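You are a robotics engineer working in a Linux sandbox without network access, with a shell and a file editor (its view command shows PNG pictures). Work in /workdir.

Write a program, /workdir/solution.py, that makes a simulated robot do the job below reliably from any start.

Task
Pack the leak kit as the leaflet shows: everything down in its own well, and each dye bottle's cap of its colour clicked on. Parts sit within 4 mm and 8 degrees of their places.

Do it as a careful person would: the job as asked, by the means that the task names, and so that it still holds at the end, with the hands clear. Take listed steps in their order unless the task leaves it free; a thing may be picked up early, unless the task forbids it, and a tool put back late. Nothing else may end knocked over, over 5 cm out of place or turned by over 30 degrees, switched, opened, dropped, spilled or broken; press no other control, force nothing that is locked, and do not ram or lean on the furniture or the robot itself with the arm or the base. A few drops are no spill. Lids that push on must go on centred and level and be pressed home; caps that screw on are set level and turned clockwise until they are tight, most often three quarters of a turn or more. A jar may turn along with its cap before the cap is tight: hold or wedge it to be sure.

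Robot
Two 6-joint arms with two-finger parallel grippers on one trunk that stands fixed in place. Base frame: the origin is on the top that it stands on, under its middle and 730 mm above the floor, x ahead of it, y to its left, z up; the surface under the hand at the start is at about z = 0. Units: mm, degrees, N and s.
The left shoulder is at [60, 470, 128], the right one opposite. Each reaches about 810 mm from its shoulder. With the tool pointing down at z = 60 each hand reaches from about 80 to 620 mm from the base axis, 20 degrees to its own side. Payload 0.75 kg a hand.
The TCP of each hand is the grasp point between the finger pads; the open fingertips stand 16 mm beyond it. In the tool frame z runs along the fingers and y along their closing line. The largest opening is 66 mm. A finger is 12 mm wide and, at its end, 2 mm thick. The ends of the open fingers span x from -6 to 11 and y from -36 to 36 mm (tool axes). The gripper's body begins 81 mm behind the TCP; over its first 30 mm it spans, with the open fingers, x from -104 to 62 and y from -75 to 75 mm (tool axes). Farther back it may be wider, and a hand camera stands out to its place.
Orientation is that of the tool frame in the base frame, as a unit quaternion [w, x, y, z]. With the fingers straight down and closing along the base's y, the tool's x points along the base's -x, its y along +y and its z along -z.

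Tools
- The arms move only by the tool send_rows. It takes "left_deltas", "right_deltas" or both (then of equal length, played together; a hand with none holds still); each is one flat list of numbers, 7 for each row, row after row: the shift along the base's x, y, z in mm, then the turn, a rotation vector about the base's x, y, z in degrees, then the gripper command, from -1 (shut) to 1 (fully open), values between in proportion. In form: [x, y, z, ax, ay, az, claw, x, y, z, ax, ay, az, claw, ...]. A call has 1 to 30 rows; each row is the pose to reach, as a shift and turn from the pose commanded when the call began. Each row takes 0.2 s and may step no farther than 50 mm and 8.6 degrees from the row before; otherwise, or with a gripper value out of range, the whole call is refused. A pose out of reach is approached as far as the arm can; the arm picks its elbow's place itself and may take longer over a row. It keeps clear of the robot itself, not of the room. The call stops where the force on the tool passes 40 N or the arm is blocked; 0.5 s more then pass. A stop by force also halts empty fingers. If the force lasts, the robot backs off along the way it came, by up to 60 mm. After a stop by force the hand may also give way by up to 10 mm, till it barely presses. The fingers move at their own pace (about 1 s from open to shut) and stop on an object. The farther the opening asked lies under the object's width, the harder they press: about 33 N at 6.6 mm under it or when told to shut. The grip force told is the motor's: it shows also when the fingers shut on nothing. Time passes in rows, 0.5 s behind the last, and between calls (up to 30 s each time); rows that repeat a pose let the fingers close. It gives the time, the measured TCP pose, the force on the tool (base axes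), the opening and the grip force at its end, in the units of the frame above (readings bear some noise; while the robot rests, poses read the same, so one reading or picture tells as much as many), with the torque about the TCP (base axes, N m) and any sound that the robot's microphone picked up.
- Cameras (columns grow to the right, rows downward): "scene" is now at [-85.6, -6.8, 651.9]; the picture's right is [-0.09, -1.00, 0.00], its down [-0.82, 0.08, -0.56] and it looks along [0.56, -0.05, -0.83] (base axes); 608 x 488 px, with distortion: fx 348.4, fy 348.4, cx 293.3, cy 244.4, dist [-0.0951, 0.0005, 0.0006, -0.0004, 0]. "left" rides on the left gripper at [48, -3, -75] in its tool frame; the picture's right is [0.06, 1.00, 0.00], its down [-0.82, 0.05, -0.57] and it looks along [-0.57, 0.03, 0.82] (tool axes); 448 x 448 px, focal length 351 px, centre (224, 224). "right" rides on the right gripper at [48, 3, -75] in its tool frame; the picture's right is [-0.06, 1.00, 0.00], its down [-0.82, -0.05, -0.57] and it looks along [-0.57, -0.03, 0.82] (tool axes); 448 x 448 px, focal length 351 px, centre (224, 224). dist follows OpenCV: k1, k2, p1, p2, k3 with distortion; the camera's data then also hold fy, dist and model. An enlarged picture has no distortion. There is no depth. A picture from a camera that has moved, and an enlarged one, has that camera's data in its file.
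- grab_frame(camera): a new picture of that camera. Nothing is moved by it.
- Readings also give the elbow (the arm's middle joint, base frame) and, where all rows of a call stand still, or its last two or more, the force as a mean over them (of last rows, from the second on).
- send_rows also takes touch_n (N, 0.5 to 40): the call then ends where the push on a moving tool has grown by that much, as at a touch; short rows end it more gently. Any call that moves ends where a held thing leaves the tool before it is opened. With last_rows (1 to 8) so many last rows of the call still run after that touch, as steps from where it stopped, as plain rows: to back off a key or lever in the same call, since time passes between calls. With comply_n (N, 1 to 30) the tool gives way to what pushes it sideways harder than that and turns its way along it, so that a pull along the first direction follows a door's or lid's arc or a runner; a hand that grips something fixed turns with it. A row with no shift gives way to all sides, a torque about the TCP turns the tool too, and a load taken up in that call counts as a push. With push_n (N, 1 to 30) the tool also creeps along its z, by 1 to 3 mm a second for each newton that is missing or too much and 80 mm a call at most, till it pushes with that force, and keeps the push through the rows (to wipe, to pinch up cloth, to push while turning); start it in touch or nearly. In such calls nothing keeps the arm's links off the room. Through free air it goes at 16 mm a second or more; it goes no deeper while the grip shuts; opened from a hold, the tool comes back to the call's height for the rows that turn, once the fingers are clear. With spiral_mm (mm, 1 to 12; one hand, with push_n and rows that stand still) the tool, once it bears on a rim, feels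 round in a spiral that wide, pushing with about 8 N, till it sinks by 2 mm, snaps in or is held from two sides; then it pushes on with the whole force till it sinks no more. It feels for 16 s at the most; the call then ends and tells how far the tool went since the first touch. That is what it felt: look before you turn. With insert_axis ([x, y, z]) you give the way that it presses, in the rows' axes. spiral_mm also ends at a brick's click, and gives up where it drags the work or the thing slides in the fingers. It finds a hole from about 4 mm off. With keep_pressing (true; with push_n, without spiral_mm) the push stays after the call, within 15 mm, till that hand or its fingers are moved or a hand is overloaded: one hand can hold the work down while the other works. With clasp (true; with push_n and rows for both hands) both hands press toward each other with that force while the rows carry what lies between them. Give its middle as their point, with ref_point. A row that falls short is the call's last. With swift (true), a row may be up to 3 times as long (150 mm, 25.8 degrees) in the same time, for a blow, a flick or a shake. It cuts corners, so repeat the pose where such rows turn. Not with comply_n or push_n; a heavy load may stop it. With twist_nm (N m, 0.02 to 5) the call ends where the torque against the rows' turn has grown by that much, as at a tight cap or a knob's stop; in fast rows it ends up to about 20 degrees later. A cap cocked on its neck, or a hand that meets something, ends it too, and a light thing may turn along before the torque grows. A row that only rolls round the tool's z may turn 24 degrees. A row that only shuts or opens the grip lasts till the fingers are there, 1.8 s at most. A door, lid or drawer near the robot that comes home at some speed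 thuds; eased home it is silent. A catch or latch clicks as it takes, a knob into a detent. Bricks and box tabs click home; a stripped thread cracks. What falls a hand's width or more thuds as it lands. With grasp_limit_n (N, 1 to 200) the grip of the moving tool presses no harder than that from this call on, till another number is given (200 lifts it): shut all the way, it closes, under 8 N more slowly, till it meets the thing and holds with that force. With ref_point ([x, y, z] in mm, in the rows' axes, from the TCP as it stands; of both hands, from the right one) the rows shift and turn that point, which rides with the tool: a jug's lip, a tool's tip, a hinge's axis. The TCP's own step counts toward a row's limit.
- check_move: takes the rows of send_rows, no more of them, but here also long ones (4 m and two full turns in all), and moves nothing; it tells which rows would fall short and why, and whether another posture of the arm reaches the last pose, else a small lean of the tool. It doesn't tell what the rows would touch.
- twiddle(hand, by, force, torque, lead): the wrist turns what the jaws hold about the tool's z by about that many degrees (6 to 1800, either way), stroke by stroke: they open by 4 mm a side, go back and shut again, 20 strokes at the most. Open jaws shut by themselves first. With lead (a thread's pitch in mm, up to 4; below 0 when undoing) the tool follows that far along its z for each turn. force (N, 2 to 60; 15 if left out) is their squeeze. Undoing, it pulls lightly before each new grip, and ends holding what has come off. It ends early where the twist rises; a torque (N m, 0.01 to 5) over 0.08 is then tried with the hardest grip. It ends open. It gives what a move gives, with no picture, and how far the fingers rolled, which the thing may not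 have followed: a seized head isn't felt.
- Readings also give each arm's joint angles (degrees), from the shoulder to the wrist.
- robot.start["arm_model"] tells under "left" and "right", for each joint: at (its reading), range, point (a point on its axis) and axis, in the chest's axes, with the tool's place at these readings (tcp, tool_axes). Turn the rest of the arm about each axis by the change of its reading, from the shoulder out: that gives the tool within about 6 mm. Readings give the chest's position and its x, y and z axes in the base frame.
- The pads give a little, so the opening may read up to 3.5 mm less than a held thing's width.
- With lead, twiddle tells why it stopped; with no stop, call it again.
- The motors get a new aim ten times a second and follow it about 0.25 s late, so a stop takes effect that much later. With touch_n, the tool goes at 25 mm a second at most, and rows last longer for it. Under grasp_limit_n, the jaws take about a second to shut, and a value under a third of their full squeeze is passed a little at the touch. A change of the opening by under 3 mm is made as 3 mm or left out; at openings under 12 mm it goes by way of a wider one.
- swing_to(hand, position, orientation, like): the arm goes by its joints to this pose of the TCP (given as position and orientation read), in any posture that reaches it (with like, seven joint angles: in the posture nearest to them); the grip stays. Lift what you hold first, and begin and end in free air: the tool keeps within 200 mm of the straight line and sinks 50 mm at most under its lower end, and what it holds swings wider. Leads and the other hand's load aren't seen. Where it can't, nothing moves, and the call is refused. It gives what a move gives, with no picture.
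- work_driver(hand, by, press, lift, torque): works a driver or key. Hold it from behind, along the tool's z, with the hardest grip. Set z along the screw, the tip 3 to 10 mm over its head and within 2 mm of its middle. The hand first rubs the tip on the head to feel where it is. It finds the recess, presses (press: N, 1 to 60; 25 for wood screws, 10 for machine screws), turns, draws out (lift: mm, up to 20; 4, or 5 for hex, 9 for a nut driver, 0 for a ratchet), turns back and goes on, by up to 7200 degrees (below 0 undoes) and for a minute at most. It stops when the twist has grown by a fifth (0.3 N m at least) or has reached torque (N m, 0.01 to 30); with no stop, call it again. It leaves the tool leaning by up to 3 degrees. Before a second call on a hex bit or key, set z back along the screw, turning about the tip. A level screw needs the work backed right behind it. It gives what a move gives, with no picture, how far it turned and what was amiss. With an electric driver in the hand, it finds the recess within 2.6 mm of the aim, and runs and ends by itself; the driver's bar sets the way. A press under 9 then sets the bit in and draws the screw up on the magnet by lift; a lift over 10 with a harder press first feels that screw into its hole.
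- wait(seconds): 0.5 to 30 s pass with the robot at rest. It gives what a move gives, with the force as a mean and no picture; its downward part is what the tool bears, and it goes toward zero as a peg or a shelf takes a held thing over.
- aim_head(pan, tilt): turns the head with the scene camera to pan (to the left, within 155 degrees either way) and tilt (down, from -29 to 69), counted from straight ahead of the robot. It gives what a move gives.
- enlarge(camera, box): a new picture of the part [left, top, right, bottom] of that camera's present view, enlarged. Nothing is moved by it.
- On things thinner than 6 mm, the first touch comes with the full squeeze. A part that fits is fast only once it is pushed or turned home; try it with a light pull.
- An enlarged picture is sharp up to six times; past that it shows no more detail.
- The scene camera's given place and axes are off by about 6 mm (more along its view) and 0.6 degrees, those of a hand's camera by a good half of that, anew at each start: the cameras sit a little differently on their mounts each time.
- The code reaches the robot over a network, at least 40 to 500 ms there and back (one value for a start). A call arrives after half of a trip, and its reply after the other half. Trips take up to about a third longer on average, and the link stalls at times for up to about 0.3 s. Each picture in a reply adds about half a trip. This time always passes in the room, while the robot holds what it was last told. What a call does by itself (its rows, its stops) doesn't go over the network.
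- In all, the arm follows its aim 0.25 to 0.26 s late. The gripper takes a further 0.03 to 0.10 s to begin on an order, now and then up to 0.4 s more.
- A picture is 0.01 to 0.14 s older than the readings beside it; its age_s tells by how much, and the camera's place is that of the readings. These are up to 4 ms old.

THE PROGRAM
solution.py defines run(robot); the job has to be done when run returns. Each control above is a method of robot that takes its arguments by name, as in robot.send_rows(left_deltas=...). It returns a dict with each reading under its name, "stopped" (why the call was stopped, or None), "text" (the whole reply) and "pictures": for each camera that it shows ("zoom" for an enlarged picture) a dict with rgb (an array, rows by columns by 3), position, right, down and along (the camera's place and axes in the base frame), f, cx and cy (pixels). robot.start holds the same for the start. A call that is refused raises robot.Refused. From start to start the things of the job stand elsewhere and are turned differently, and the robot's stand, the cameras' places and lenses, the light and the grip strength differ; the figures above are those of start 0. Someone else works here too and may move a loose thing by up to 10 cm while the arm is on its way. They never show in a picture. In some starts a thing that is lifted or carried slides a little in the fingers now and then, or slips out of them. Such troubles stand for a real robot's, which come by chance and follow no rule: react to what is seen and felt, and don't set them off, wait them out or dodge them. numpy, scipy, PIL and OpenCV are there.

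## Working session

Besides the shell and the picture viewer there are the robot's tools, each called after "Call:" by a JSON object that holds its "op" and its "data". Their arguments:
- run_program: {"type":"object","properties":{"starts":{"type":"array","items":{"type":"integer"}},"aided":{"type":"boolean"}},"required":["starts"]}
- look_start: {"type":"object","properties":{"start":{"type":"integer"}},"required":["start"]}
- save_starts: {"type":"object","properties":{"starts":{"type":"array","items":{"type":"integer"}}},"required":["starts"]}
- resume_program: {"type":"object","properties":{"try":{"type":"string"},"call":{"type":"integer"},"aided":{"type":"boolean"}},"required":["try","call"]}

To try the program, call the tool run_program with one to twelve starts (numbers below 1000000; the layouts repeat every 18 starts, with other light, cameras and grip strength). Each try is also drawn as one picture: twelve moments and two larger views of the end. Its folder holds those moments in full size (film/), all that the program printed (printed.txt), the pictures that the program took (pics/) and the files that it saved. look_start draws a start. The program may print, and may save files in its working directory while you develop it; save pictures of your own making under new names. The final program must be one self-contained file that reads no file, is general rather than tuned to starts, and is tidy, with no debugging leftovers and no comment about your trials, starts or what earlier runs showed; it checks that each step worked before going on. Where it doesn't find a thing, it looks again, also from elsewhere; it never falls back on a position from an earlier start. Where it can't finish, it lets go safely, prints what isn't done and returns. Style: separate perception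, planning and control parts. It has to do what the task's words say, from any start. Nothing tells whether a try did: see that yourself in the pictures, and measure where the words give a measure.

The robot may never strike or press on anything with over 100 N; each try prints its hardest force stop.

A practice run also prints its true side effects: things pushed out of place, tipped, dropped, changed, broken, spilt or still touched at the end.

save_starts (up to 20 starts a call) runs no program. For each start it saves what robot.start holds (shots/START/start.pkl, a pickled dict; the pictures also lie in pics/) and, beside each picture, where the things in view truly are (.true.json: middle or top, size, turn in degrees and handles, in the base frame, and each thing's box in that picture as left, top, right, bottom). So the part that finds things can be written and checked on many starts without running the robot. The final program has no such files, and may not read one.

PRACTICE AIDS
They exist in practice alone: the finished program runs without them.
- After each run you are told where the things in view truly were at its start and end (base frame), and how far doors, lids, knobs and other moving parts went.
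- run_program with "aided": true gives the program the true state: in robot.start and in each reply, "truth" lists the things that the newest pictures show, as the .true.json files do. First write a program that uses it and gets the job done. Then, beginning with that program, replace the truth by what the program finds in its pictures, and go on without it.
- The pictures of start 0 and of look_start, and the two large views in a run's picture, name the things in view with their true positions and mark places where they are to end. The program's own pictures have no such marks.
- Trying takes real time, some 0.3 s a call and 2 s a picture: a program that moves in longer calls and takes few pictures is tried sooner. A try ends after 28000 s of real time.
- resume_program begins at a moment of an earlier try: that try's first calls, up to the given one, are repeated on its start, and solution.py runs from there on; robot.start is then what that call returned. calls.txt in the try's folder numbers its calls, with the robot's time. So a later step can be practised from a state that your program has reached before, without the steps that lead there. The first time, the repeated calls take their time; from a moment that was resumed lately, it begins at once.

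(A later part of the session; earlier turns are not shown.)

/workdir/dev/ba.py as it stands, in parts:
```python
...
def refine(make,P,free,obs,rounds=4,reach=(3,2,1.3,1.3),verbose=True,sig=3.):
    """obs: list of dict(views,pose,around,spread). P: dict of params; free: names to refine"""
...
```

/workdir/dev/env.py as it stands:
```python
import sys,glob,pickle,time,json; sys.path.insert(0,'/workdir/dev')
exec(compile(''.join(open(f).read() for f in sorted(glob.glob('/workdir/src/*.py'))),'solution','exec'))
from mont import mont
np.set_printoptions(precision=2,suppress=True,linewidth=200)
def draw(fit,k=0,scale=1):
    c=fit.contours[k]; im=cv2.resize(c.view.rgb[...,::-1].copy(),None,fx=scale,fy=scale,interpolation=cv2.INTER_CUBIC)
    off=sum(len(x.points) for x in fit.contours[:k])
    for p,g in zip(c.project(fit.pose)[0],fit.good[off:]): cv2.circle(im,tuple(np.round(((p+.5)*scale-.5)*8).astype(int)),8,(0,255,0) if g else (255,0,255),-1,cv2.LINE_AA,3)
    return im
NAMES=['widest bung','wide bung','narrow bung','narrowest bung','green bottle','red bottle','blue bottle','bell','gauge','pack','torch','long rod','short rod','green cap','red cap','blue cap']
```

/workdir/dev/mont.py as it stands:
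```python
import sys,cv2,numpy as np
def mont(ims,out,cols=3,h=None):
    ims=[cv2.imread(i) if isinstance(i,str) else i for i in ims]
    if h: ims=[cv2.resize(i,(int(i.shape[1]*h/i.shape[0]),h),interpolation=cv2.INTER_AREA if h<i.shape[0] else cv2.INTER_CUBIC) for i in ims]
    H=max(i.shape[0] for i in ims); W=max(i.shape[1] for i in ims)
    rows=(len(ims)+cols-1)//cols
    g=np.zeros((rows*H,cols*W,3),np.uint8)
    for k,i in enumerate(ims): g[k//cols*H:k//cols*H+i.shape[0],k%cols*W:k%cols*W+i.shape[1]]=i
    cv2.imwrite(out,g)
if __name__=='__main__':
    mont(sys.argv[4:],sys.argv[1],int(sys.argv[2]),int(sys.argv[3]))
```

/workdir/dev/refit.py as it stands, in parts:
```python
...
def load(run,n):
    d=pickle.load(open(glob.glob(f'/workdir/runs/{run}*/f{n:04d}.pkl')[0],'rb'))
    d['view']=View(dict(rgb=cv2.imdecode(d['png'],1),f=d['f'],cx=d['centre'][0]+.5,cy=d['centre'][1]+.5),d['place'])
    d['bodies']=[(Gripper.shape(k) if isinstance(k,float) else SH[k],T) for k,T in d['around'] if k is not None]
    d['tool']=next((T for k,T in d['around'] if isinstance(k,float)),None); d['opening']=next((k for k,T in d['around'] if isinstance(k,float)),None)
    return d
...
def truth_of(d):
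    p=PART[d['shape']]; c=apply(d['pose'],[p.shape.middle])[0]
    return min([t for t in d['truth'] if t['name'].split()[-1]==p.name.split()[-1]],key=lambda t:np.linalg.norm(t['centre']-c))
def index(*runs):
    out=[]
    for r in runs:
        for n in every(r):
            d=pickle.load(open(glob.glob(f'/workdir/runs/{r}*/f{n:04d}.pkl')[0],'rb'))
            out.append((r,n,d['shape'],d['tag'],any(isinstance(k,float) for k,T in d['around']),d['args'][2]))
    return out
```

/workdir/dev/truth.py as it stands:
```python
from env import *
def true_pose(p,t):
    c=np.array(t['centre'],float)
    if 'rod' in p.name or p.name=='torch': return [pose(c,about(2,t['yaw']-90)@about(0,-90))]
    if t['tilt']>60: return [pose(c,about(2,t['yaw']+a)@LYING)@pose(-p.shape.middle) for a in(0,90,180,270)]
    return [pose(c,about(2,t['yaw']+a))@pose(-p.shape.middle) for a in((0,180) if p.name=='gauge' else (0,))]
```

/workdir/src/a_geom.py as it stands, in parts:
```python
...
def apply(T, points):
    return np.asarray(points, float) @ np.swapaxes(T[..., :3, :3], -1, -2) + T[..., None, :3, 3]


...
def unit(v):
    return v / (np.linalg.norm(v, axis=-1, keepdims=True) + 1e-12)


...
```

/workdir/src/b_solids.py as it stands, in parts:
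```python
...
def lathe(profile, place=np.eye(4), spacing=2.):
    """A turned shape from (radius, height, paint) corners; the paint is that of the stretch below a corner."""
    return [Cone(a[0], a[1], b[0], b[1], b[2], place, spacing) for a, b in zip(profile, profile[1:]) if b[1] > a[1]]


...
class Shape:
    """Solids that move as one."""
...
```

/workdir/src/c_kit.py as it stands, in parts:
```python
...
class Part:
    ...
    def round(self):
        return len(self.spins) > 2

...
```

```bash
cd /workdir && cat > dev/v.py <<'E'
from refit import *
exec(open('/workdir/dev/ba.py').read())
idx=[x for x in index('020_start10') if isinstance(x[2],str) and x[2].endswith('bottle') and x[4]]
def make(c):
    return lambda P: Shape(lathe([(P['r0'],0,''),(P['R'],P['z0'],c),(P['R'],P['l0'],c),(P['R'],P['l1'],'white'),(P['R'],P['z2'],c),(P['r3'],P['z3'],c),(P['nr'],P['z3'],''),(P['nr'],P['z4'],'white'),(P['tr'],P['top'],'white')]))
P0=dict(r0=12.7,z0=1.3,R=14.1,l0=26,l1=45.5,z2=50.3,r3=8.45,z3=56.3,nr=4.9,z4=69.4,tr=2.35,top=72)
for c in ('blue','red'):
    obs=[]
    for r,n,*_ in [x for x in idx if x[2].startswith(c)]:
        d=load(r,n); t=truth_of(d); T=d['pose'].copy(); mid=apply(T,[36*Z])[0]
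        dz=t['centre'][2]-mid[2]; ray=unit(mid-d['view'].eye); T[:3,3]+=ray*dz/ray[2]
        obs.append(dict(views=[d['view']],pose=T,around=d['bodies'],spread=[2,2,.25,2,2,1],n=n,dz=dz,tz=t['centre'][2]))
    obs=obs[::2] if len(obs)>24 else obs
    print(c,[(o['n'],round(o['dz'],1)) for o in obs])
    P=refine(make(c),P0,[k for k in P0],obs,sig=1.5,verbose=True)
    print([round(o['tz']-apply(o['fit'].pose,[36*Z])[0][2],1) for o in obs])
E
cd dev && timeout 500 python3 v.py
```

```text
blue [(216, np.float64(-1.2)), (217, np.float64(-1.8)), (218, np.float64(-1.5)), (220, np.float64(-1.4)), (222, np.float64(-1.5)), (224, np.float64(-2.0)), (225, np.float64(-1.2)), (227, np.float64(-1.8)), (229, np.float64(-1.8)), (231, np.float64(-1.5)), (232, np.float64(-2.0)), (234, np.float64(-2.3)), (237, np.float64(-1.7)), (240, np.float64(-2.4)), (241, np.float64(-1.7)), (244, np.float64(-1.3)), (245, np.float64(-1.6)), (246, np.float64(-2.5)), (247, np.float64(-2.2)), (249, np.float64(-2.1)), (251, np.float64(-1.6)), (253, np.float64(-1.7)), (254, np.float64(-1.9)), (256, np.float64(-1.0))]
round 0 q 0.772 min 0.54 med err 0.143 max step 2.25
round 1 q 0.939 min 0.70 med err 0.059 max step 1.99
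round 2 q 0.958 min 0.75 med err 0.066 max step 0.91
round 3 q 0.966 min 0.76 med err 0.044 max step 0.31
r0=12.70? z0=1.36? R=14.29 l0=25.14? l1=50.94? z2=50.95? r3=8.47 z3=57.90? nr=4.92 z4=70.66? tr=2.35? top=72.00?
[np.float64(-0.0), np.float64(0.0), np.float64(0.1), np.float64(0.1), np.float64(0.1), np.float64(-0.1), np.float64(0.1), np.float64(-0.0), np.float64(-0.0), np.float64(0.1), np.float64(-0.1), np.float64(-0.1), np.float64(0.0), np.float64(-0.2), np.float64(0.0), np.float64(0.2), np.float64(-0.0), np.float64(-0.0), np.float64(-0.1), np.float64(-0.1), np.float64(0.0), np.float64(-0.0), np.float64(-0.0), np.float64(0.1)]
red [(257, np.float64(-2.7)), (259, np.float64(-3.8)), (264, np.float64(-2.6)), (267, np.float64(-2.5)), (271, np.float64(-2.4)), (274, np.float64(-2.2)), (278, np.float64(-2.3)), (281, np.float64(-3.3)), (285, np.float64(-2.4)), (288, np.float64(-2.3)), (291, np.float64(-3.0)), (295, np.float64(-2.6)), (298, np.float64(-1.9)), (302, np.float64(-2.4)), (305, np.float64(-2.6)), (309, np.float64(-2.2)), (312, np.float64(-2.4)), (315, np.float64(-2.9))]
round 0 q 0.712 min 0.63 med err 0.153 max step 0.77
round 1 q 0.951 min 0.86 med err 0.052 max step 0.70
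round 2 q 0.967 min 0.86 med err 0.049 max step 0.84
round 3 q 0.967 min 0.89 med err 0.050 max step 0.48
r0=12.70? z0=2.16? R=14.44 l0=26.15? l1=46.77? z2=51.45? r3=6.78 z3=57.71? nr=4.94 z4=70.84? tr=4.90 top=70.87?
[np.float64(-0.0), np.float64(-0.0), np.float64(-0.0), np.float64(-0.0), np.float64(0.0), np.float64(0.1), np.float64(0.0), np.float64(-0.1), np.float64(0.0), np.float64(0.1), np.float64(-0.1), np.float64(-0.0), np.float64(0.1), np.float64(0.0), np.float64(-0.0), np.float64(0.1), np.float64(0.0), np.float64(-0.1)]
```

```bash
cd /workdir && grep -vE '^\s*[0-9]+ #[0-9]+ +(fit|case|held|line|lower|sink|grip|press) ' runs/020_start7/log.txt | cut -c1-140 | grep -v '^ *File\|^    ' | head -90; sed -n '/side effect/,+8p' runs/020_start7/printed.txt | head -20; ls runs/020_start7 | grep -v '^[df][0-9]'
```

```text
  12 #11 FOUND 16 missing [] 4.92
  68 #43 calibrated left 7 [ -1.2  -0.1   0.1   2.9  -1.7   0.6 -14.4   2.5   2.7  -0.1   0.1   0.1   1.6   3.4   7.    0.1  -0.1  -0.1]
 113 #61 calibrated right 7 [ 0.5 -0.1 -0.2 -0.8  0.9 -1.1 -1.1  1.   2.1 -0.   0.3  0.  -1.4  0.9 -1.5 -0.4  0.3  0.2]
 121 #65 TAKE widest bung left [629.8 419.4  36.8] tilt 50 w 17.00 q [ -7.4  38.3  80.4  57.   53.3 -99.8]
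 142 #79   taken True TRUE [11.  -0.9  0.4] tilt 0 yaw -53.0
 142 #79 SET widest bung final cost 6.23 tilt 51 lift 0.0 q [ 49.   32.7  88.9  62.9  34.8 -90.6]
 164 #94 PACKED widest bung [-0.2 -1.   1.5  1.6 -2.8  0. ] TRUE [ 6.3 -1.   0.6] tilt 4 yaw -89.0
 172 #98 TAKE wide bung right [ 278.5 -173.2   25.3] tilt 6 w 17.00 q [ 51.3   8.4 116.8   4.   49.   84. ]
 188 #109   taken True TRUE [ 4.5 -1.9 -0.2] tilt 13 yaw 145.0
 188 #109 SET wide bung final cost 0.14 tilt 10 lift 0.0 q [ 55.7  46.6  48.7   7.   75.9 146.4]
 215 #129 LEFT wide bung [-0.5 -1.2  3.2 -0.3 -1.6  1.5] TRUE [ 7.  -2.8 -0.1] tilt 2 yaw 91.0
 215 #132 TAKE wide bung right [366.   29.8  52.1] tilt 10 w 17.00 q [ 56.2  44.5  51.8   5.1  74.1 145. ]
 230 #142   taken True TRUE [ 7.7 -2.4 -0.6] tilt 2 yaw 91.0
 230 #142 SET wide bung final cost 0.20 tilt 10 lift 0.0 q [ 55.8  46.2  49.5   6.3  75.8 146.3]
 230 #142    route -5.90 0.01
 250 #157 PACKED wide bung [ 1.1  0.1  0.9 -0.6 -0.3  0.1] TRUE [ 6.5 -2.1 -0.8] tilt 1 yaw 90.0
 257 #161 TAKE narrow bung left [301.  355.   36.8] tilt 10 w 17.00 q [ 21.7   1.8 123.7   3.   64.7  29.1]
 274 #173   taken True TRUE [ 7.9 -0.3 -0.7] tilt 3 yaw 11.0
 274 #173 SET narrow bung final cost 0.18 tilt 10 lift 0.0 q [ 48.5  27.6  83.    4.9  63.8 134.4]
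 302 #193 LEFT narrow bung [-1.3  0.3  3.1 -0.2  0.2 -1.8] TRUE [ 7.2 -2.4  1. ] tilt 0 yaw 89.0
 302 #196 TAKE narrow bung left [364.8  87.4  52. ] tilt 10 w 17.00 q [ 48.5  27.3  82.6   4.9  65.  132.2]
 319 #208   taken True TRUE [ 7.9 -1.7 -0.4] tilt 0 yaw 89.0
 319 #208 SET narrow bung final cost 0.20 tilt 10 lift 0.0 q [ 48.3  27.3  83.6   4.8  63.7 133.8]
 319 #208    route -3.73 0.01
 343 #227 LEFT narrow bung [ 1.1  0.2  2.  -0.4 -0.1  0.9] TRUE [ 6.8 -1.3 -0.9] tilt 0 yaw 91.0
 343 #230 TAKE narrow bung left [367.2  87.3  50.9] tilt 10 w 17.00 q [ 48.5  27.1  83.3   4.5  63.7 134.8]
 364 #245   taken True TRUE [ 7.3 -1.6 -1.2] tilt 1 yaw 91.0
 364 #245 SET narrow bung final cost 0.19 tilt 10 lift 0.0 q [ 48.7  27.3  83.6   3.9  63.5 135.3]
 364 #245    route -4.59 0.01
 401 #274 LEFT narrow bung [0.2 0.4 6.8 0.2 1.  1. ] TRUE [ 5.7 -2.4  0.3] tilt 1 yaw 91.0
 401 #277 CASE MOVED [ 1.5 -0.8  0.   0.   0.   0.2]
 401 #277 TAKE narrow bung left [367.8  86.4  55.7] tilt 10 w 17.00 q [ 48.4  27.7  80.7   4.9  66.9 135. ]
 416 #287   taken True TRUE [ 7.  -1.5 -0.9] tilt 0 yaw 91.0
 416 #287 SET narrow bung final cost 0.14 tilt 10 lift 0.0 q [ 48.8  27.8  82.5   4.   64.  134.9]
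 416 #287    route 3.41 0.01
 434 #303 LEFT narrow bung [ 0.   0.3  6.2  0.8 -0.4  0.6] TRUE [ 6.4 -3.3 -0.1] tilt 1 yaw 91.0
 434 #306 CASE MOVED [ 1.9 -1.6  0.   0.   0.   0.9]
 434 #306 GONE ['bell', 'green cap']
 441 #310 FOUND [('green cap', [632.0, -311.0, 24.0]), ('bell', [319.0, -293.0, 38.0])] missing [] 1.57
 441 #312 TAKE narrow bung left [369.5  83.7  55.1] tilt 9 w 17.00 q [ 49.   28.   80.5   3.1  66.1 137. ]
 460 #322   taken True TRUE [ 6.8 -2.  -1. ] tilt 1 yaw 91.0
 460 #322 SET narrow bung final cost 0.20 tilt 10 lift -0.0 q [ 48.8  28.3  81.8   3.8  64.3 135.5]
 460 #322    route 1.98 0.01
 485 #343 LEFT narrow bung [ 0.7 -0.9  2.4  1.4  0.2  0.6] TRUE [ 3.8 -3.5  2.7] tilt 1 yaw 91.0
 485 #346 CASE MOVED [-0.  -3.   0.   0.   0.   0.1]
 485 #346 GONE ['red bottle', 'blue cap']
 492 #350 FOUND [('red bottle', [360.0, -113.0, 48.0]), ('blue cap', [388.0, -301.0, 22.0])] missing [] 1.12
 492 #352 TAKE narrow bung left [370.2  79.4  51.3] tilt 9 w 17.00 q [ 49.3  29.5  78.7   3.1  67.2 137.4]
 508 #360 STOPPED stopped in row 1 (left hand): the held thing left the tool; the commanded pose is now the measured one
 508 #360 SETBACK stopped in row 1 (left hand): the held thing left the tool; the commanded pose is now the measured one
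 511 #365 TAKE narrow bung left [367.2  80.7  55.1] tilt 9 w 17.00 q [ 49.3  28.4  79.8   3.4  66.8 136.3]
 531 #379   taken True TRUE [ 6.6 -2.3 -0.8] tilt 4 yaw 91.0
 531 #379 SET narrow bung final cost 0.15 tilt 10 lift -0.0 q [ 49.2  28.5  81.2   3.6  64.3 136.2]
 531 #379    route 1.64 0.04
 558 #400 LEFT narrow bung [ 0.5 -0.1  3.4  1.2 -0.4  0.3] TRUE [4.  0.8 2.7] tilt 1 yaw 91.0
 565 #404 TAKE narrowest bung right [ 599.7 -171.4   36.9] tilt 30 w 17.00 q [  32.4   38.8   70.   -16.4   44.  -145.3]
 574 #408   taken False TRUE [ 5.7 -3.2 -1.5] tilt 0 yaw 7.0
 574 #408 TAKE narrowest bung right [ 589.3 -168.8   38.5] tilt 30 w 17.00 q [  33.6   37.2   72.7  -18.7   43.3 -141.6]
 593 #422   taken True TRUE [ 5.6 -3.1 -0.4] tilt 1 yaw 7.0
 593 #422 SET narrowest bung final cost 1.62 tilt 30 lift -0.0 q [ 56.9  55.7  36.1  18.9  63.1 143.2]
 630 #443 LEFT narrowest bung [-1.4 -1.4  6.5  3.5 -2.2 -7. ] TRUE [ 4.2 -1.8 -3.4] tilt 3 yaw 83.0
 630 #446 CASE MOVED [-2.3 -1.5  0.   0.   0.  -0.7]
 630 #446 GONE ['green cap']
 639 #450 FOUND [('green cap', [635.0, -312.0, 22.0])] missing [] 0.86
 639 #451 TAKE narrowest bung left [365.1 126.1  55.4] tilt 4 w 17.00 q [ 50.3  26.9  81.8  -7.3  74.  133.7]
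 657 #461   taken True TRUE [ 6.7 -2.2 -1. ] tilt 3 yaw 83.0
 657 #461 SET narrowest bung final cost 0.09 tilt 1 lift -0.0 q [ 47.9  26.1  84.8  -2.7  70.  136.8]
 657 #461    route 1.65 0.03
 673 #474 BLOCKED narrowest bung TRUE [ 6.8 -1.8 -1.7] tilt 3 yaw 90.0
 711 #505 LEFT narrowest bung [ 1.5 -0.1  5.3 -0.3  1.1 -1.2] TRUE [ 5.  -1.4  2.8] tilt 2 yaw 90.0
 711 #508 GONE ['bell']
 717 #512 FOUND [('bell', [319.0, -293.0, 38.0])] missing [] 1.24
 717 #513 TAKE narrowest bung left [368.  127.4  54.2] tilt 1 w 17.00 q [ 47.6  26.9  81.9  -2.   73.5 135.1]
 736 #523   taken True TRUE [ 7.7 -1.5 -1.3] tilt 3 yaw 90.0
 736 #523 SET narrowest bung final cost 0.06 tilt 0 lift 0.0 q [ 48.1  26.6  83.7  -2.8  71.3 136.8]
 736 #523    route 2.59 0.01
 758 #540 BLOCKED narrowest bung TRUE [ 7.2 -2.2 -1.4] tilt 2 yaw 90.0
 796 #572 BLOCKED narrowest bung TRUE [ 7.5 -2.4 -1.1] tilt 1 yaw 90.0
 840 #609 PACKED narrowest bung [ 0.9 -0.9  1.2  0.5  1.3  0.4] TRUE [7.6 0.3 2.9] tilt 2 yaw 90.0
 840 #612 CASE MOVED [2.8 2.8 0.  0.  0.  0.6]
 840 #612 GONE ['green cap']
 847 #616 FOUND [('green cap', [635.0, -312.0, 22.0])] missing [] 0.87
 847 #617 TAKE pack left [480.  470.6  29.9] tilt 0 w 28.00 q [  1.9  22.2  95.8  -3.2  63.3 -94.8]
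 866 #628   taken True TRUE [ 9.5 -2.8 -0.6] tilt 2 yaw -7.0
 866 #628 SET pack final cost 3.21 tilt 3 lift 6.0 q [  37.4   25.5   87.1   -4.9   66.5 -142.2]
 891 #645 BLOCKED pack TRUE [ 7.4 -3.1  1.1] tilt 1 yaw -90.0
 912 #663 LEFT pack [-1.  -1.5  6.8 -2.4 -4.1  0.6] TRUE [ 6.1 -1.8  0.9] tilt 25 yaw -90.0
 912 #666 TAKE pack left [430.9 199.8  49.1] tilt 5 w 28.00 q [  36.7   23.4   90.    -2.8   62.9 -144.1]
 916 #669   taken False TRUE [ 6.8 -2.5 -1.6] tilt 25 yaw -90.0
 916 #669 TAKE pack left [430.2 200.5  51.6] tilt 20 w 28.00 q [  42.3   17.6  101.5  -20.2   48.  -129. ]
calls.txt
film
film.png
log.txt
moves.pkl
pics
printed.txt
solution.py
```

```bash
cd /workdir && awk '($1>=188 && $1<=215) || ($1>=274 && $1<=343) || ($1>=593 && $1<=630)' runs/020_start7/log.txt | cut -c1-120; awk '$1>=912' runs/020_start7/log.txt | grep -vE '^\s*[0-9]+ #[0-9]+ +(fit|case|held|line|lower|sink|grip|press) ' | cut -c1-120 | head -30
```

```text
 188 #109    held d43 q0.94/185 [-0.1  0.2  0.3 -0.5  0.3 -0.1] w 11.70 sq
 188 #109   taken True TRUE [ 4.5 -1.9 -0.2] tilt 13 yaw 145.0
 188 #109 SET wide bung final cost 0.14 tilt 10 lift 0.0 q [ 55.7  46.6  48.7   7.   75.9 146.4]
 193 #111    case d44 q0.83/231 [-0.2  0.4  0.1  0.   0.  -0. ]
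 193 #111    held d45 q0.81/163 [-0.  -0.1 -0.4 -0.5  0.7 -0.1] w 11.70 sq
 200 #116    line [ 2.5  0.6 -0.7  0.2 -0.1] -> [-0.4  0.3 -0.5  0.5 -0.1] h12 5
 200 #117    case d46 q0.86/204 [ 0.2 -0.  -0.2  0.   0.  -0. ]
 200 #117    held d47 q0.79/169 [-0.  -0.   0.  -0.1  0.  -0.1] w 11.70 sq
 200 #117    line [-0.2  0.3 -0.5  0.7 -0.3] -> [-0.2  0.3 -0.5  0.7 -0.3] h12 0
 203 #118    lower [ 0.4 -0.   1.4  0.4 -0.8  0.3] 1
 204 #119    sink [ 0.6 -0.6  3.9  0.1 -0.7  0.2]
 206 #120    press 6 [-0.1 -0.4 -2.8 -0.4 -0.1  0.1]
 207 #121    press 10 [-0.3 -0.3 -1.4 -0.4 -0.4  0.2]
 208 #122    press 10 [ 0.2 -0.3 -0.8 -0.3 -0.4  0.2]
 210 #123    press 14 [-0.3 -0.9 -2.3 -0.5 -0.4  0.3]
 210 #124    held d48 q0.75/177 [ 0.   0.  -0.1  0.1  2.  -0.1] w 11.70 sq
 212 #126    grip 35.00 -> 34.70 0.10
 215 #129    case d49 q0.87/286 [-0.1 -0.3  0.3  0.   0.   0.1]
 215 #129    fit wide bung d50 q0.82/294 [-0.5 -1.2  3.2 -0.3 -1.6  1.5]
 215 #129 LEFT wide bung [-0.5 -1.2  3.2 -0.3 -1.6  1.5] TRUE [ 7.  -2.8 -0.1] tilt 2 yaw 91.0
 215 #132 TAKE wide bung right [366.   29.8  52.1] tilt 10 w 17.00 q [ 56.2  44.5  51.8   5.1  74.1 145. ]
 274 #173    held d61 q0.89/133 [ 0.2 -0.2  0.   0.  -0.4  0.4] w 12.20 sq
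 274 #173   taken True TRUE [ 7.9 -0.3 -0.7] tilt 3 yaw 11.0
 274 #173 SET narrow bung final cost 0.18 tilt 10 lift 0.0 q [ 48.5  27.6  83.    4.9  63.8 134.4]
 280 #175    case d62 q0.76/282 [ 0.3 -0.4 -0.2  0.  -0.   0.1]
 280 #175    held d63 q0.73/119 [ 0.1 -0.  -0.3 -0.2  0.2  0.4] w 12.00 sq
 283 #177    line [ 1.2  0.6  0.2 -0.4  0.6] -> [ 0.  -0.2  0.2  0.2  0.9] h9 2
 283 #178    case d64 q0.83/241 [-0.1  0.1 -0.1  0.   0.   0. ]
 283 #178    held d65 q0.67/127 [-0.  -0.   0.1 -0.1  0.   0.2] w 12.00 sq
 285 #179    line [-0.1 -0.1  0.2  0.1  1.1] -> [-0.1 -0.4  0.1  0.1  0.2] h8 1
 285 #180    case d66 q0.80/242 [-0.  -0.  -0.1  0.   0.   0. ]
 285 #180    held d67 q0.69/125 [ 0.   0.  -0.  -0.   0.   0.1] w 12.00 sq
 285 #180    line [-0.  -0.5  0.2  0.1  0.3] -> [-0.  -0.5  0.2  0.1  0.3] h8 0
 287 #181    lower [-1.   1.2  0.   0.2  0.3 -0.3] 1
 289 #182    sink [-0.6  0.5  1.1  0.4  0.5 -0.2]
 290 #183    sink [-0.  -0.2  7.5  0.1  0.4 -0.1]
 292 #184    press 6 [ 0.   0.1 -0.2  0.1 -0.   0. ]
 293 #185    press 10 [-0.1  0.9 -1.3  0.3 -0.  -0.1]
 295 #186    press 10 [-0.1  0.4 -0.4  0.1 -0.  -0.1]
 296 #187    press 14 [-0.3  0.5 -0.8  0.2 -0.1 -0.3]
 296 #188    held d68 q0.71/128 [ 0.2 -0.  -0.5  0.   0.5  0. ] w 11.50 sq
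 299 #190    grip 35.00 -> 34.50 0.00
 302 #193    case d69 q0.78/332 [-0.2 -0.  -0.4  0.   0.  -0. ]
 302 #193    fit narrow bung d70 q0.72/232 [-1.3  0.3  3.1 -0.2  0.2 -1.8]
 302 #193 LEFT narrow bung [-1.3  0.3  3.1 -0.2  0.2 -1.8] TRUE [ 7.2 -2.4  1. ] tilt 0 yaw 89.0
 302 #196 TAKE narrow bung left [364.8  87.4  52. ] tilt 10 w 17.00 q [ 48.5  27.3  82.6   4.9  65.  132.2]
 307 #199    fit narrow bung d71 q0.74/239 [-0.1 -0.5  0.8 -0.7  0.2  1.1]
 309 #201    fit narrow bung d72 q0.75/239 [ 0.2  0.1  0.4  0.5 -0.1 -0.1]
 314 #204    line [ 1.1  0.4 -0.3 -0.1  0.1] -> [ 0.3 -0.5 -0.3  0.1  0.2] h9 2
 315 #205    lower [ 0.3  1.   0.1  0.2 -0.2 -0.2] 1
 317 #206    grip 0.00 -> 12.00 11.00
 319 #208    held d73 q0.79/154 [ 0.2 -0.2 -0.2 -0.  -0.7  0.3] w 11.50 sq
 319 #208   taken True TRUE [ 7.9 -1.7 -0.4] tilt 0 yaw 89.0
 319 #208 SET narrow bung final cost 0.20 tilt 10 lift 0.0 q [ 48.3  27.3  83.6   4.8  63.7 133.8]
 319 #208    route -3.73 0.01
 321 #210    case d74 q0.12/172 [ 1.6  0.5  0.9 -0.  -0.   0.1]
 321 #210    case d75 q0.32/177 [2.4 4.5 2.7 0.5 0.1 1. ]
 321 #210    held d76 q0.72/148 [ 0.1 -0.1 -0.7 -0.1 -0.1  0.1] w 11.50 sq
 328 #214    line [ 1.2 -1.6 -0.5 -0.2  0.4] -> [ 0.3  0.4 -0.1 -0.6 -0.3] h13 4
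 328 #215    case d77 q0.79/259 [-0.   0.1 -0.6  0.   0.   0. ]
 328 #215    held d78 q0.76/145 [ 0.2 -0.  -0.5  0.  -0.1 -0. ] w 11.50 sq
 328 #215    line [ 0.4  0.4 -0.2 -0.7 -0.3] -> [ 0.4  0.4 -0.2 -0.7 -0.3] h14 0
 330 #216    lower [0.2 0.2 1.5 0.4 0.7 0.3] 1
 331 #217    sink [ 1.1 -0.7  3.2  0.5  0.7  0.4]
 333 #218    press 6 [ 0.   0.1 -0.6 -0.  -0.1  0. ]
 334 #219    press 10 [ 0.1  1.1 -2.5  0.4 -0.1 -0.1]
 336 #220    press 10 [ 0.   0.4 -0.5  0.1 -0.1 -0.1]
 337 #221    press 14 [-0.4  0.6 -2.4  0.2 -0.3 -0.2]
 337 #222    held d79 q0.74/151 [-0.1 -0.   0.1  0.1  0.8  0. ] w 11.50 sq
 340 #224    grip 35.00 -> 35.40 0.00
 343 #227    case d80 q0.79/344 [-0.3  0.3 -0.7  0.1  0.   0. ]
 343 #227    fit narrow bung d81 q0.82/232 [ 1.1  0.2  2.  -0.4 -0.1  0.9]
 343 #227 LEFT narrow bung [ 1.1  0.2  2.  -0.4 -0.1  0.9] TRUE [ 6.8 -1.3 -0.9] tilt 0 yaw 91.0
 343 #230 TAKE narrow bung left [367.2  87.3  50.9] tilt 10 w 17.00 q [ 48.5  27.1  83.3   4.5  63.7 134.8]
 593 #422    held d149 q0.88/102 [ 0.8  0.1  0.7 -0.  -0.4 -0.4] w 11.50 sq
 593 #422   taken True TRUE [ 5.6 -3.1 -0.4] tilt 1 yaw 7.0
 593 #422 SET narrowest bung final cost 1.62 tilt 30 lift -0.0 q [ 56.9  55.7  36.1  18.9  63.1 143.2]
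 606 #425    case d150 q0.44/193 [-1.   0.8  0.2  0.  -0.  -0. ]
 606 #425    case d151 q0.72/189 [-2.2  2.   1.6 -0.5 -0.1 -1.3]
 606 #425    held d152 q0.65/98 [ 0.5 -0.  -0.1  0.3  1.9  0. ] w 11.50 sq
 612 #429    line [-1.2  1.8 -2.3 -0.6 -1.4] -> [ 0.4  0.2 -1.  -0.3  0.2] h29 4
 612 #430    case d153 q0.85/201 [-0.  -0.1 -0.  -0.1 -0.  -0. ]
 612 #430    held d154 q0.62/97 [-0.2 -0.1  0.1  0.2 -0.1 -0.1] w 11.70 sq
 612 #430    held d155 q0.62/101 [-0.8  0.1  0.9 -1.9 -0.8  2.3] w 11.70 sq
 612 #430    line [ 0.5  0.4 -1.  -0.5 -0. ] -> [ 0.5  0.4 -1.  -0.5 -0. ] h29 0
 616 #431    lower [-2.6 -0.9 -3.9  0.8  1.   0.2] 1
 617 #432    sink [-2.5 -0.7  2.6  0.4  1.   0.5]
 618 #433    sink [-1.7  0.2  6.7  0.5  0.9  0.4]
 620 #434    press 6 [ 0.3 -0.1 -0.2 -0.4 -0.7  0.1]
 621 #435    press 10 [ 1.1 -4.5 -3.4 -1.8 -1.4  0.4]
 622 #436    press 10 [ 0.1 -0.7 -0.6 -0.7 -1.2  0.4]
 624 #437    press 14 [ 0.6 -4.2 -1.1 -1.5 -1.6  0.8]
 624 #438    held d156 q0.38/112 [ 1.3  0.1  0.5 -0.6  3.6  0.1] w 11.50 sq
 624 #438    held d157 q0.49/121 [ 0.7  0.   2.9 -1.3  6.6  0.7] w 11.50 sq
 628 #440    grip 35.00 -> 34.50 0.00
 630 #443    case d158 q0.70/229 [-0.9 -2.2  0.5 -0.2 -0.1  0.1]
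 630 #443    fit narrowest bung d159 q0.68/179 [-1.7 -1.9  0.7  0.9 -0.5 -7.4]
 630 #443    fit narrowest bung d160 q0.89/187 [-1.4 -1.4  6.5  3.5 -2.2 -7. ]
 630 #443 LEFT narrowest bung [-1.4 -1.4  6.5  3.5 -2.2 -7. ] TRUE [ 4.2 -1.8 -3.4] tilt 3 yaw 83.0
 630 #446 CASE MOVED [-2.3 -1.5  0.   0.   0.  -0.7]
 630 #446 GONE ['green cap']
 912 #663 LEFT pack [-1.  -1.5  6.8 -2.4 -4.1  0.6] TRUE [ 6.1 -1.8  0.9] tilt 25 yaw -90.0
 912 #666 TAKE pack left [430.9 199.8  49.1] tilt 5 w 28.00 q [  36.7   23.4   90.    -2.8   62.9 -144.1]
 916 #669   taken False TRUE [ 6.8 -2.5 -1.6] tilt 25 yaw -90.0
 916 #669 TAKE pack left [430.2 200.5  51.6] tilt 20 w 28.00 q [  42.3   17.6  101.5  -20.2   48.  -129. ]
 930 #679   taken True TRUE [ 8.  -3.1  0.5] tilt 26 yaw -90.0
 930 #679 SET pack final cost 2.97 tilt 6 lift 6.0 q [  35.1   31.    77.8   -0.    77.7 -146.3]
 930 #679    route 4.22 0.03
 946 #692 PACKED pack [ 1.1  0.9  1.1 -0.2  0.8 -0.3] TRUE [ 6.1 -3.2 -0.4] tilt 1 yaw -90.0
 946 #695 GONE ['bell']
 955 #700 FOUND [('bell', [319.0, -293.0, 38.0])] missing [] 0.90
 955 #701 TAKE gauge right [ 566.6 -313.4   24.8] tilt 0 w 51.20 q [  16.6   39.9   65.5    0.7   73.5 -158.3]
 966 #705   taken False TRUE [ 4.3 -2.9 -1. ] tilt 0 yaw 175.0
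 966 #705 TAKE gauge right [ 552.5 -310.    26.1] tilt 30 w 51.20 q [   7.7   50.6   50.3   25.9   94.3 -122.6]
 980 #715   taken True TRUE [ 3.5 -2.3 -1.5] tilt 2 yaw 175.0
 980 #715 SET gauge [ 383.1 -209.1   12. ] cost 16.58 tilt 30 lift 0.0 q [ 52.4  22.7 102.2 -33.1  63.4 116.3]
1002 #729 LEFT gauge [ -51.2 -321.2  -13.3   -0.3    0.2  -91.6] TRUE [ 6.1 -2.1 -1.2] tilt 0 yaw 0.0
1002 #732 TAKE gauge right [ 383.  -209.8   26.2] tilt 40 w 51.20 q [ 53.6  11.1 126.1 -63.7  34.5 -72.5]
1025 #744   taken True TRUE [ 5.9 -2.5 -1.6] tilt 2 yaw 0.0
1025 #744 SET gauge [ 383.1 -209.1   12. ] cost 16.28 tilt 40 lift -0.0 q [ 53.6  11.9 126.  -64.9  34.3 -71.2]
1040 #758 LEFT gauge [ -49.8 -318.9  -13.2   -0.2    0.4  -90.9] TRUE [ 5.7 -2.5 -1.2] tilt 0 yaw 0.0
1040 #761 TAKE gauge right [ 384.4 -207.6   26.3] tilt 40 w 51.20 q [ 53.3  11.2 125.9 -63.9  33.8 -72.9]
1056 #773   taken True TRUE [ 6.3 -2.9 -1.7] tilt 2 yaw 0.0
1056 #773 SET gauge final cost 5.89 tilt 39 lift 6.0 q [ 49.   57.3  38.4  31.   56.  129.1]
1107 #805 PACKED gauge [ 1.1 -1.5  1.9 -0.   0.   0.9] TRUE [ 4.2 -2.7  0.6] tilt 1 yaw 91.0
1107 #808 TAKE bell right [ 319.  -293.1   38.3] tilt 49 w 15.90 q [ 66.1   5.2 133.2 -54.9  65.3 -46.1]
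1132 #821   taken True TRUE [ 5.2 -1.8 -0.5] tilt 3 yaw -27.0
1132 #821 SET bell final cost 3.41 tilt 51 lift 4.0 q [ 61.6  53.8  47.1  21.4  29.8 153.4]
1158 #834 PACKED bell [-0.5 -0.7  0.5 -1.3 -0.   0. ] TRUE [ 6.4 -1.9  0.5] tilt 1 yaw 80.0
1166 #838 TAKE long rod left [602.5  97.4  25.5] tilt 27 w 14.10 q [ 31.1  58.3  36.6  11.2  63.7 111.6]
1183 #850   taken True TRUE [ 7.2 -1.9 -0.8] tilt 8 yaw 90.0
```

```bash
cd /workdir && cat dev/t_plan.py dev/env.py dev/ed.py; awk '($1>=640 && $1<=650)' runs/020_start10/log.txt | cut -c1-120; grep calibrated runs/020_start10/log.txt; awk '($1>=1020 && $1<=1026)' runs/020_start7/log.txt | cut -c1-120
```

```text
from env import *
from truth import true_pose
class Rob: pass
def leaflet(k):
    LF={2:(193,-6,-4),4:(200,-100,-3),7:(184,85,-1.5),8:(186,-80,1.3),9:(186,-110,-2.2),13:(197,-78,11.7),14:(177,-36,1.3)}
    return LF.get(k)
def world(k):
    r=Rob(); r.start=pickle.load(open(f'/workdir/shots/{k}/start.pkl','rb'))
    T=[t for t in json.load(open(f'/workdir/shots/{k}/pics/000_scene.true.json'))['things'] if 'leaf' not in t['name']]
    if len(T)<16: T=[t for t in pickle.load(open(f'/workdir/runs/010_start{k}/log.pkl','rb'))[1]['truth'] if 'leaf' not in t['name']]
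    if len(T)<16: print(k,[t['name'] for t in T])
    W=World(); tr=dict(zip(NAMES,T)); rod=tr['long rod']['centre']; W.case=pose([rod[0]-172,rod[1]-15,42])
    pic=r.start['pictures']['scene']; K=np.array([[pic['f'],0,pic['cx']-.5],[0,pic['f'],pic['cy']-.5],[0,0,1]])
    pic=dict(pic,rgb=cv2.undistort(pic['rgb'],K,np.array(pic['dist'],float)))
    class Ov:
        fix=np.eye(4)
        def look(s,c,r): v=View(pic); v.place=s.fix@v.place; return v
    F=Finder(W,Ov()); F.find_leaflet()
    for p in W.parts:
        t=tr.get(p.name,dict(centre=[W.case[0,3]+130,W.case[1,3],22],tilt=90,yaw=0)); P=true_pose(p,t)
        p.pose=P[0] if t['tilt']<60 or len(P)==1 else P[(k+len(p.name))%4]
        if len(P)!=1 or t['tilt']<60: p.pose=shifted(p.pose,max(0,W.level(p.pose[:2,3])-apply(p.pose,p.skin)[:,2].min())*Z)
    arms={h:Arm(r,h) for h in('left','right')}
    return W,arms
if __name__=='__main__':
  for k in [int(a) for a in sys.argv[1:]] or range(18):
    W,arms=world(k); P=Planner(W,{h:Space(W,a.kin) for h,a in arms.items()}); t0=time.time(); out=[]
    for p in W.parts:
        s=p.name.replace('bottle','b').replace(' bung','').replace(' cap','c').replace(' rod','')+':'; worst=0
        for n in range(3):
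            f=P.first_move(p); rough=f is None
            if rough: f=P.awkward_move(p); s+='~'
            if f is None: s+='NOPICK'; worst=99; break
            h,T,g=f; G=Grasps((inverse(p.pose)@T)[None],g.widths[None],np.zeros(1))
            c=P.picks(h,p,p.pose,G)[0][0]; s+='%s%d/%.0f'%(h[0],angle_between(T[:3,2],-Z),c)
            m=P.carry(p,G,{h:np.zeros(1)})
            if not np.isfinite(m.cost): m=P.carry(p,G,{h:np.zeros(1)},True); s+='?'
            if not np.isfinite(m.cost): s+='NOPLACE'; worst=99; break
            worst=max(worst,c,m.cost); s+='-%d'%angle_between(m.tool[:3,2],-Z)
            if m.final: s+='/%.0f'%m.cost; break
            p.pose=m.target; s+='%s>'%('F' if apply(m.target,p.skin)[:,2].min()>30 else 'M')+('u>' if 'cap' in p.name and m.target[2,2]>.9 else '')
        p.pose=W.seat(p)
        if worst>7: out.append(s)
    print(k,' '.join(out),'%.0fs'%(time.time()-t0),flush=True)
import sys,glob,pickle,time,json; sys.path.insert(0,'/workdir/dev')
exec(compile(''.join(open(f).read() for f in sorted(glob.glob('/workdir/src/*.py'))),'solution','exec'))
from mont import mont
np.set_printoptions(precision=2,suppress=True,linewidth=200)
def draw(fit,k=0,scale=1):
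    c=fit.contours[k]; im=cv2.resize(c.view.rgb[...,::-1].copy(),None,fx=scale,fy=scale,interpolation=cv2.INTER_CUBIC)
    off=sum(len(x.points) for x in fit.contours[:k])
    for p,g in zip(c.project(fit.pose)[0],fit.good[off:]): cv2.circle(im,tuple(np.round(((p+.5)*scale-.5)*8).astype(int)),8,(0,255,0) if g else (255,0,255),-1,cv2.LINE_AA,3)
    return im
NAMES=['widest bung','wide bung','narrow bung','narrowest bung','green bottle','red bottle','blue bottle','bell','gauge','pack','torch','long rod','short rod','green cap','red cap','blue cap']
def sub(f,a,b):
    f='/workdir/'+f; s=open(f).read(); assert s.count(a)==1,(f,a,s.count(a)); open(f,'w').write(s.replace(a,b))
def cut(f,a,b,new):
    f='/workdir/'+f; s=open(f).read(); assert s.count(a)==1,(f,a,s.count(a)); i=s.index(a); j=s.index(b,i) if b else len(s); open(f,'w').write(s[:i]+new+s[j:])
 641 #481    lower [-1.5 -0.4 -4.8 -0.1  0.4 -0.1] 1
 643 #482    grip 0.00 -> 22.10 20.90
 644 #484    held d176 q0.81/107 [ 0.4 -0.1 -1.4 -0.1 -0.   0. ] w 22.00 
 644 #484   taken True TRUE [ 5.6 -1.3 -1.3] tilt 2 yaw 90.0
 644 #484 SET torch [ 599.9 -210.3   32. ] cost 0.00 tilt 15 lift 0.0 q [ 28.5  50.6  48.4 -11.8  70.5 117.6]
 647 #486    case d177 q0.00/0 [0. 0. 0. 0. 0. 0.]
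 647 #486    case d178 q0.00/0 [0. 0. 0. 0. 0. 0.]
 647 #486    held d179 q0.76/106 [ 0.2 -0.  -0.2 -0.  -0.2 -0. ] w 22.00 
  57 #43 calibrated left 7 [-0.6  0.3 -0.2  2.2  0.5 -3.5 -4.6  4.3  1.7 -0.  -0.2  0.1 -0.6 -0.5 -4.1 -0.2 -0.1  0.1]
 100 #61 calibrated right 7 [ -1.4   0.3  -0.2   4.6  -2.4   1.3 -16.4  -1.5   3.1   0.2  -0.2  -0.1   1.5  -0.5   1.5  -0.2  -0.2  -0.1]
1022 #741    lower [ 1.9  1.5 -1.1  0.1 -0.2 -0.1] 2
1023 #742    grip 0.00 -> 49.00 26.60
1025 #744    held d282 q0.84/350 [ 0.5 -0.   0.   0.2  0.   0. ] w 49.00 
1025 #744   taken True TRUE [ 5.9 -2.5 -1.6] tilt 2 yaw 0.0
1025 #744 SET gauge [ 383.1 -209.1   12. ] cost 16.28 tilt 40 lift -0.0 q [ 53.6  11.9 126.  -64.9  34.3 -71.2]
```

```bash
cd /workdir && cat > dev/v.py <<'E'
import pickle,numpy as np,glob
np.set_printoptions(precision=2,suppress=True,linewidth=200)
for r in ('020_start10','020_start7'):
    M=pickle.load(open(f'/workdir/runs/{r}/moves.pkl','rb')); L=open(f'/workdir/runs/{r}/log.txt').read().split('\n')
    for i,l in enumerate(L):
        if '   lower' in l and 'grip 0.00' in L[i+1]:
            c=int(l.split('#')[1].split()[0]); n=int(l.split()[-1]); ms=[m for m in M if c-n<m['call']<=c]; 
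            if not ms: continue
            prev=[m for m in M if m['call']<=c-n and m['h']==ms[0]['h'] and abs(m['q'][1]-m['q0'][1])>.15][-1]
            print(ms[0]['h'][0],'q %.0f %.0f'%tuple(ms[0]['q'][1:3]),'prev %+.1f e %.2f |'%(prev['q'][1]-prev['q0'][1],prev['q'][1]-prev['a'][1]),' '.join('dq %.2f e %.2f;'%(m['q'][1]-m['q0'][1],m['q'][1]-m['a'][1]) for m in ms),'dz',l.split('[')[1].split()[2])
E
timeout 100 python3 dev/v.py
```

```text
l q 27 102 prev +3.3 e 0.29 | dq 0.99 e 0.37; dz -0.2
r q 9 113 prev +0.7 e 0.20 | dq 1.50 e 0.03; dz -1.9
l q 7 119 prev +0.9 e 0.02 | dq 1.50 e -0.00; dz 0.2
l q 39 67 prev -0.2 e 2.33 | dq 0.83 e 0.40; dz 0.4
r q 15 106 prev +1.2 e 0.13 | dq 1.24 e 0.20; dz -1.6
l q 43 59 prev +1.9 e 0.80 | dq 0.45 e 0.34; dq 0.15 e 0.26; dz -1.7
r q 15 110 prev +1.4 e 0.09 | dq 1.51 e 0.20; dz -2.6
r q 28 87 prev +0.9 e 0.33 | dq 0.92 e 0.24; dz -0.4
r q 32 81 prev +2.0 e 0.30 | dq 0.65 e 0.08; dq 0.38 e 0.16; dz -0.3
r q 63 27 prev -1.4 e 2.49 | dq 2.05 e 0.30; dq 0.53 e 0.12; dz -2.4
l q 51 52 prev +2.8 e 0.35 | dq 0.73 e 0.35; dz 0.7
r q 50 50 prev -0.2 e 2.81 | dq 1.28 e 0.23; dz -4.8
r q 51 47 prev -0.2 e 3.30 | dq 1.69 e 0.64; dz -1.4
r q 25 93 prev +0.5 e 0.53 | dq 0.70 e 0.39; dz -0.6
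l q 26 93 prev -0.3 e 2.02 | dq 1.42 e 0.33; dz -1.1
l q 16 108 prev +1.7 e 0.21 | dq 1.18 e 0.20; dz -0.5
r q -3 131 prev +0.5 e -0.06 | dq 2.03 e -0.06; dz -0.7
l q 38 80 prev +1.7 e 0.30 | dq 0.57 e 0.23; dz 0.6
r q 7 118 prev +0.6 e 0.11 | dq 1.27 e -0.02; dz -0.1
r q 44 53 prev +0.6 e 0.37 | dq 0.90 e 0.31; dz -1.4
l q 1 124 prev -0.2 e 1.56 | dq 1.98 e -0.09; dz -0.7
l q 27 83 prev +1.2 e 0.23 | dq 0.85 e 0.14; dz 0.1
l q 27 83 prev +0.8 e 0.24 | dq 0.73 e 0.14; dq 0.09 e 0.01; dz -1.1
l q 27 82 prev +0.7 e 0.18 | dq 1.10 e 0.24; dz -0.7
l q 27 82 prev +1.2 e 0.47 | dq 0.85 e 0.14; dz -2.
l q 25 86 prev +0.2 e 0.36 | dq 0.82 e 0.33; dz -0.8
r q 37 72 prev -0.6 e 2.63 | dq 1.53 e 0.41; dz 0.
l q 27 83 prev +0.6 e 0.28 | dq 1.13 e 0.35; dz -0.4
l q 26 83 prev +0.2 e 0.37 | dq 1.04 e 0.29; dz -0.2
l q 22 96 prev +0.3 e 0.20 | dq 1.17 e 0.03; dq 0.03 e -0.10; dz 0.1
l q 17 103 prev +1.2 e 0.09 | dq 1.28 e 0.17; dz -0.8
r q 51 50 prev -1.5 e 2.97 | dq 0.78 e -0.09; dz -1.4
r q 11 126 prev +2.3 e -0.06 | dq 1.36 e -0.01; dq 0.45 e 0.02; dz -1.1
r q 11 126 prev +2.2 e 0.05 | dq 0.92 e -0.04; dz 0.2
r q 7 134 prev +0.7 e 0.09 | dq 1.62 e -0.06; dq 0.43 e -0.18; dz -0.6
l q 58 37 prev +0.3 e 0.60 | dq 0.60 e 0.34; dz -2.2
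l q 58 36 prev +0.3 e 0.81 | dq 1.00 e 0.32; dz -2.1
l q 58 37 prev +2.5 e 0.27 | dq 0.15 e 0.13; dq 0.58 e 0.50; dz -2.2
l q 58 37 prev +3.5 e 0.06 | dq 0.90 e 0.21; dq 0.32 e 0.12; dz -1.8
```

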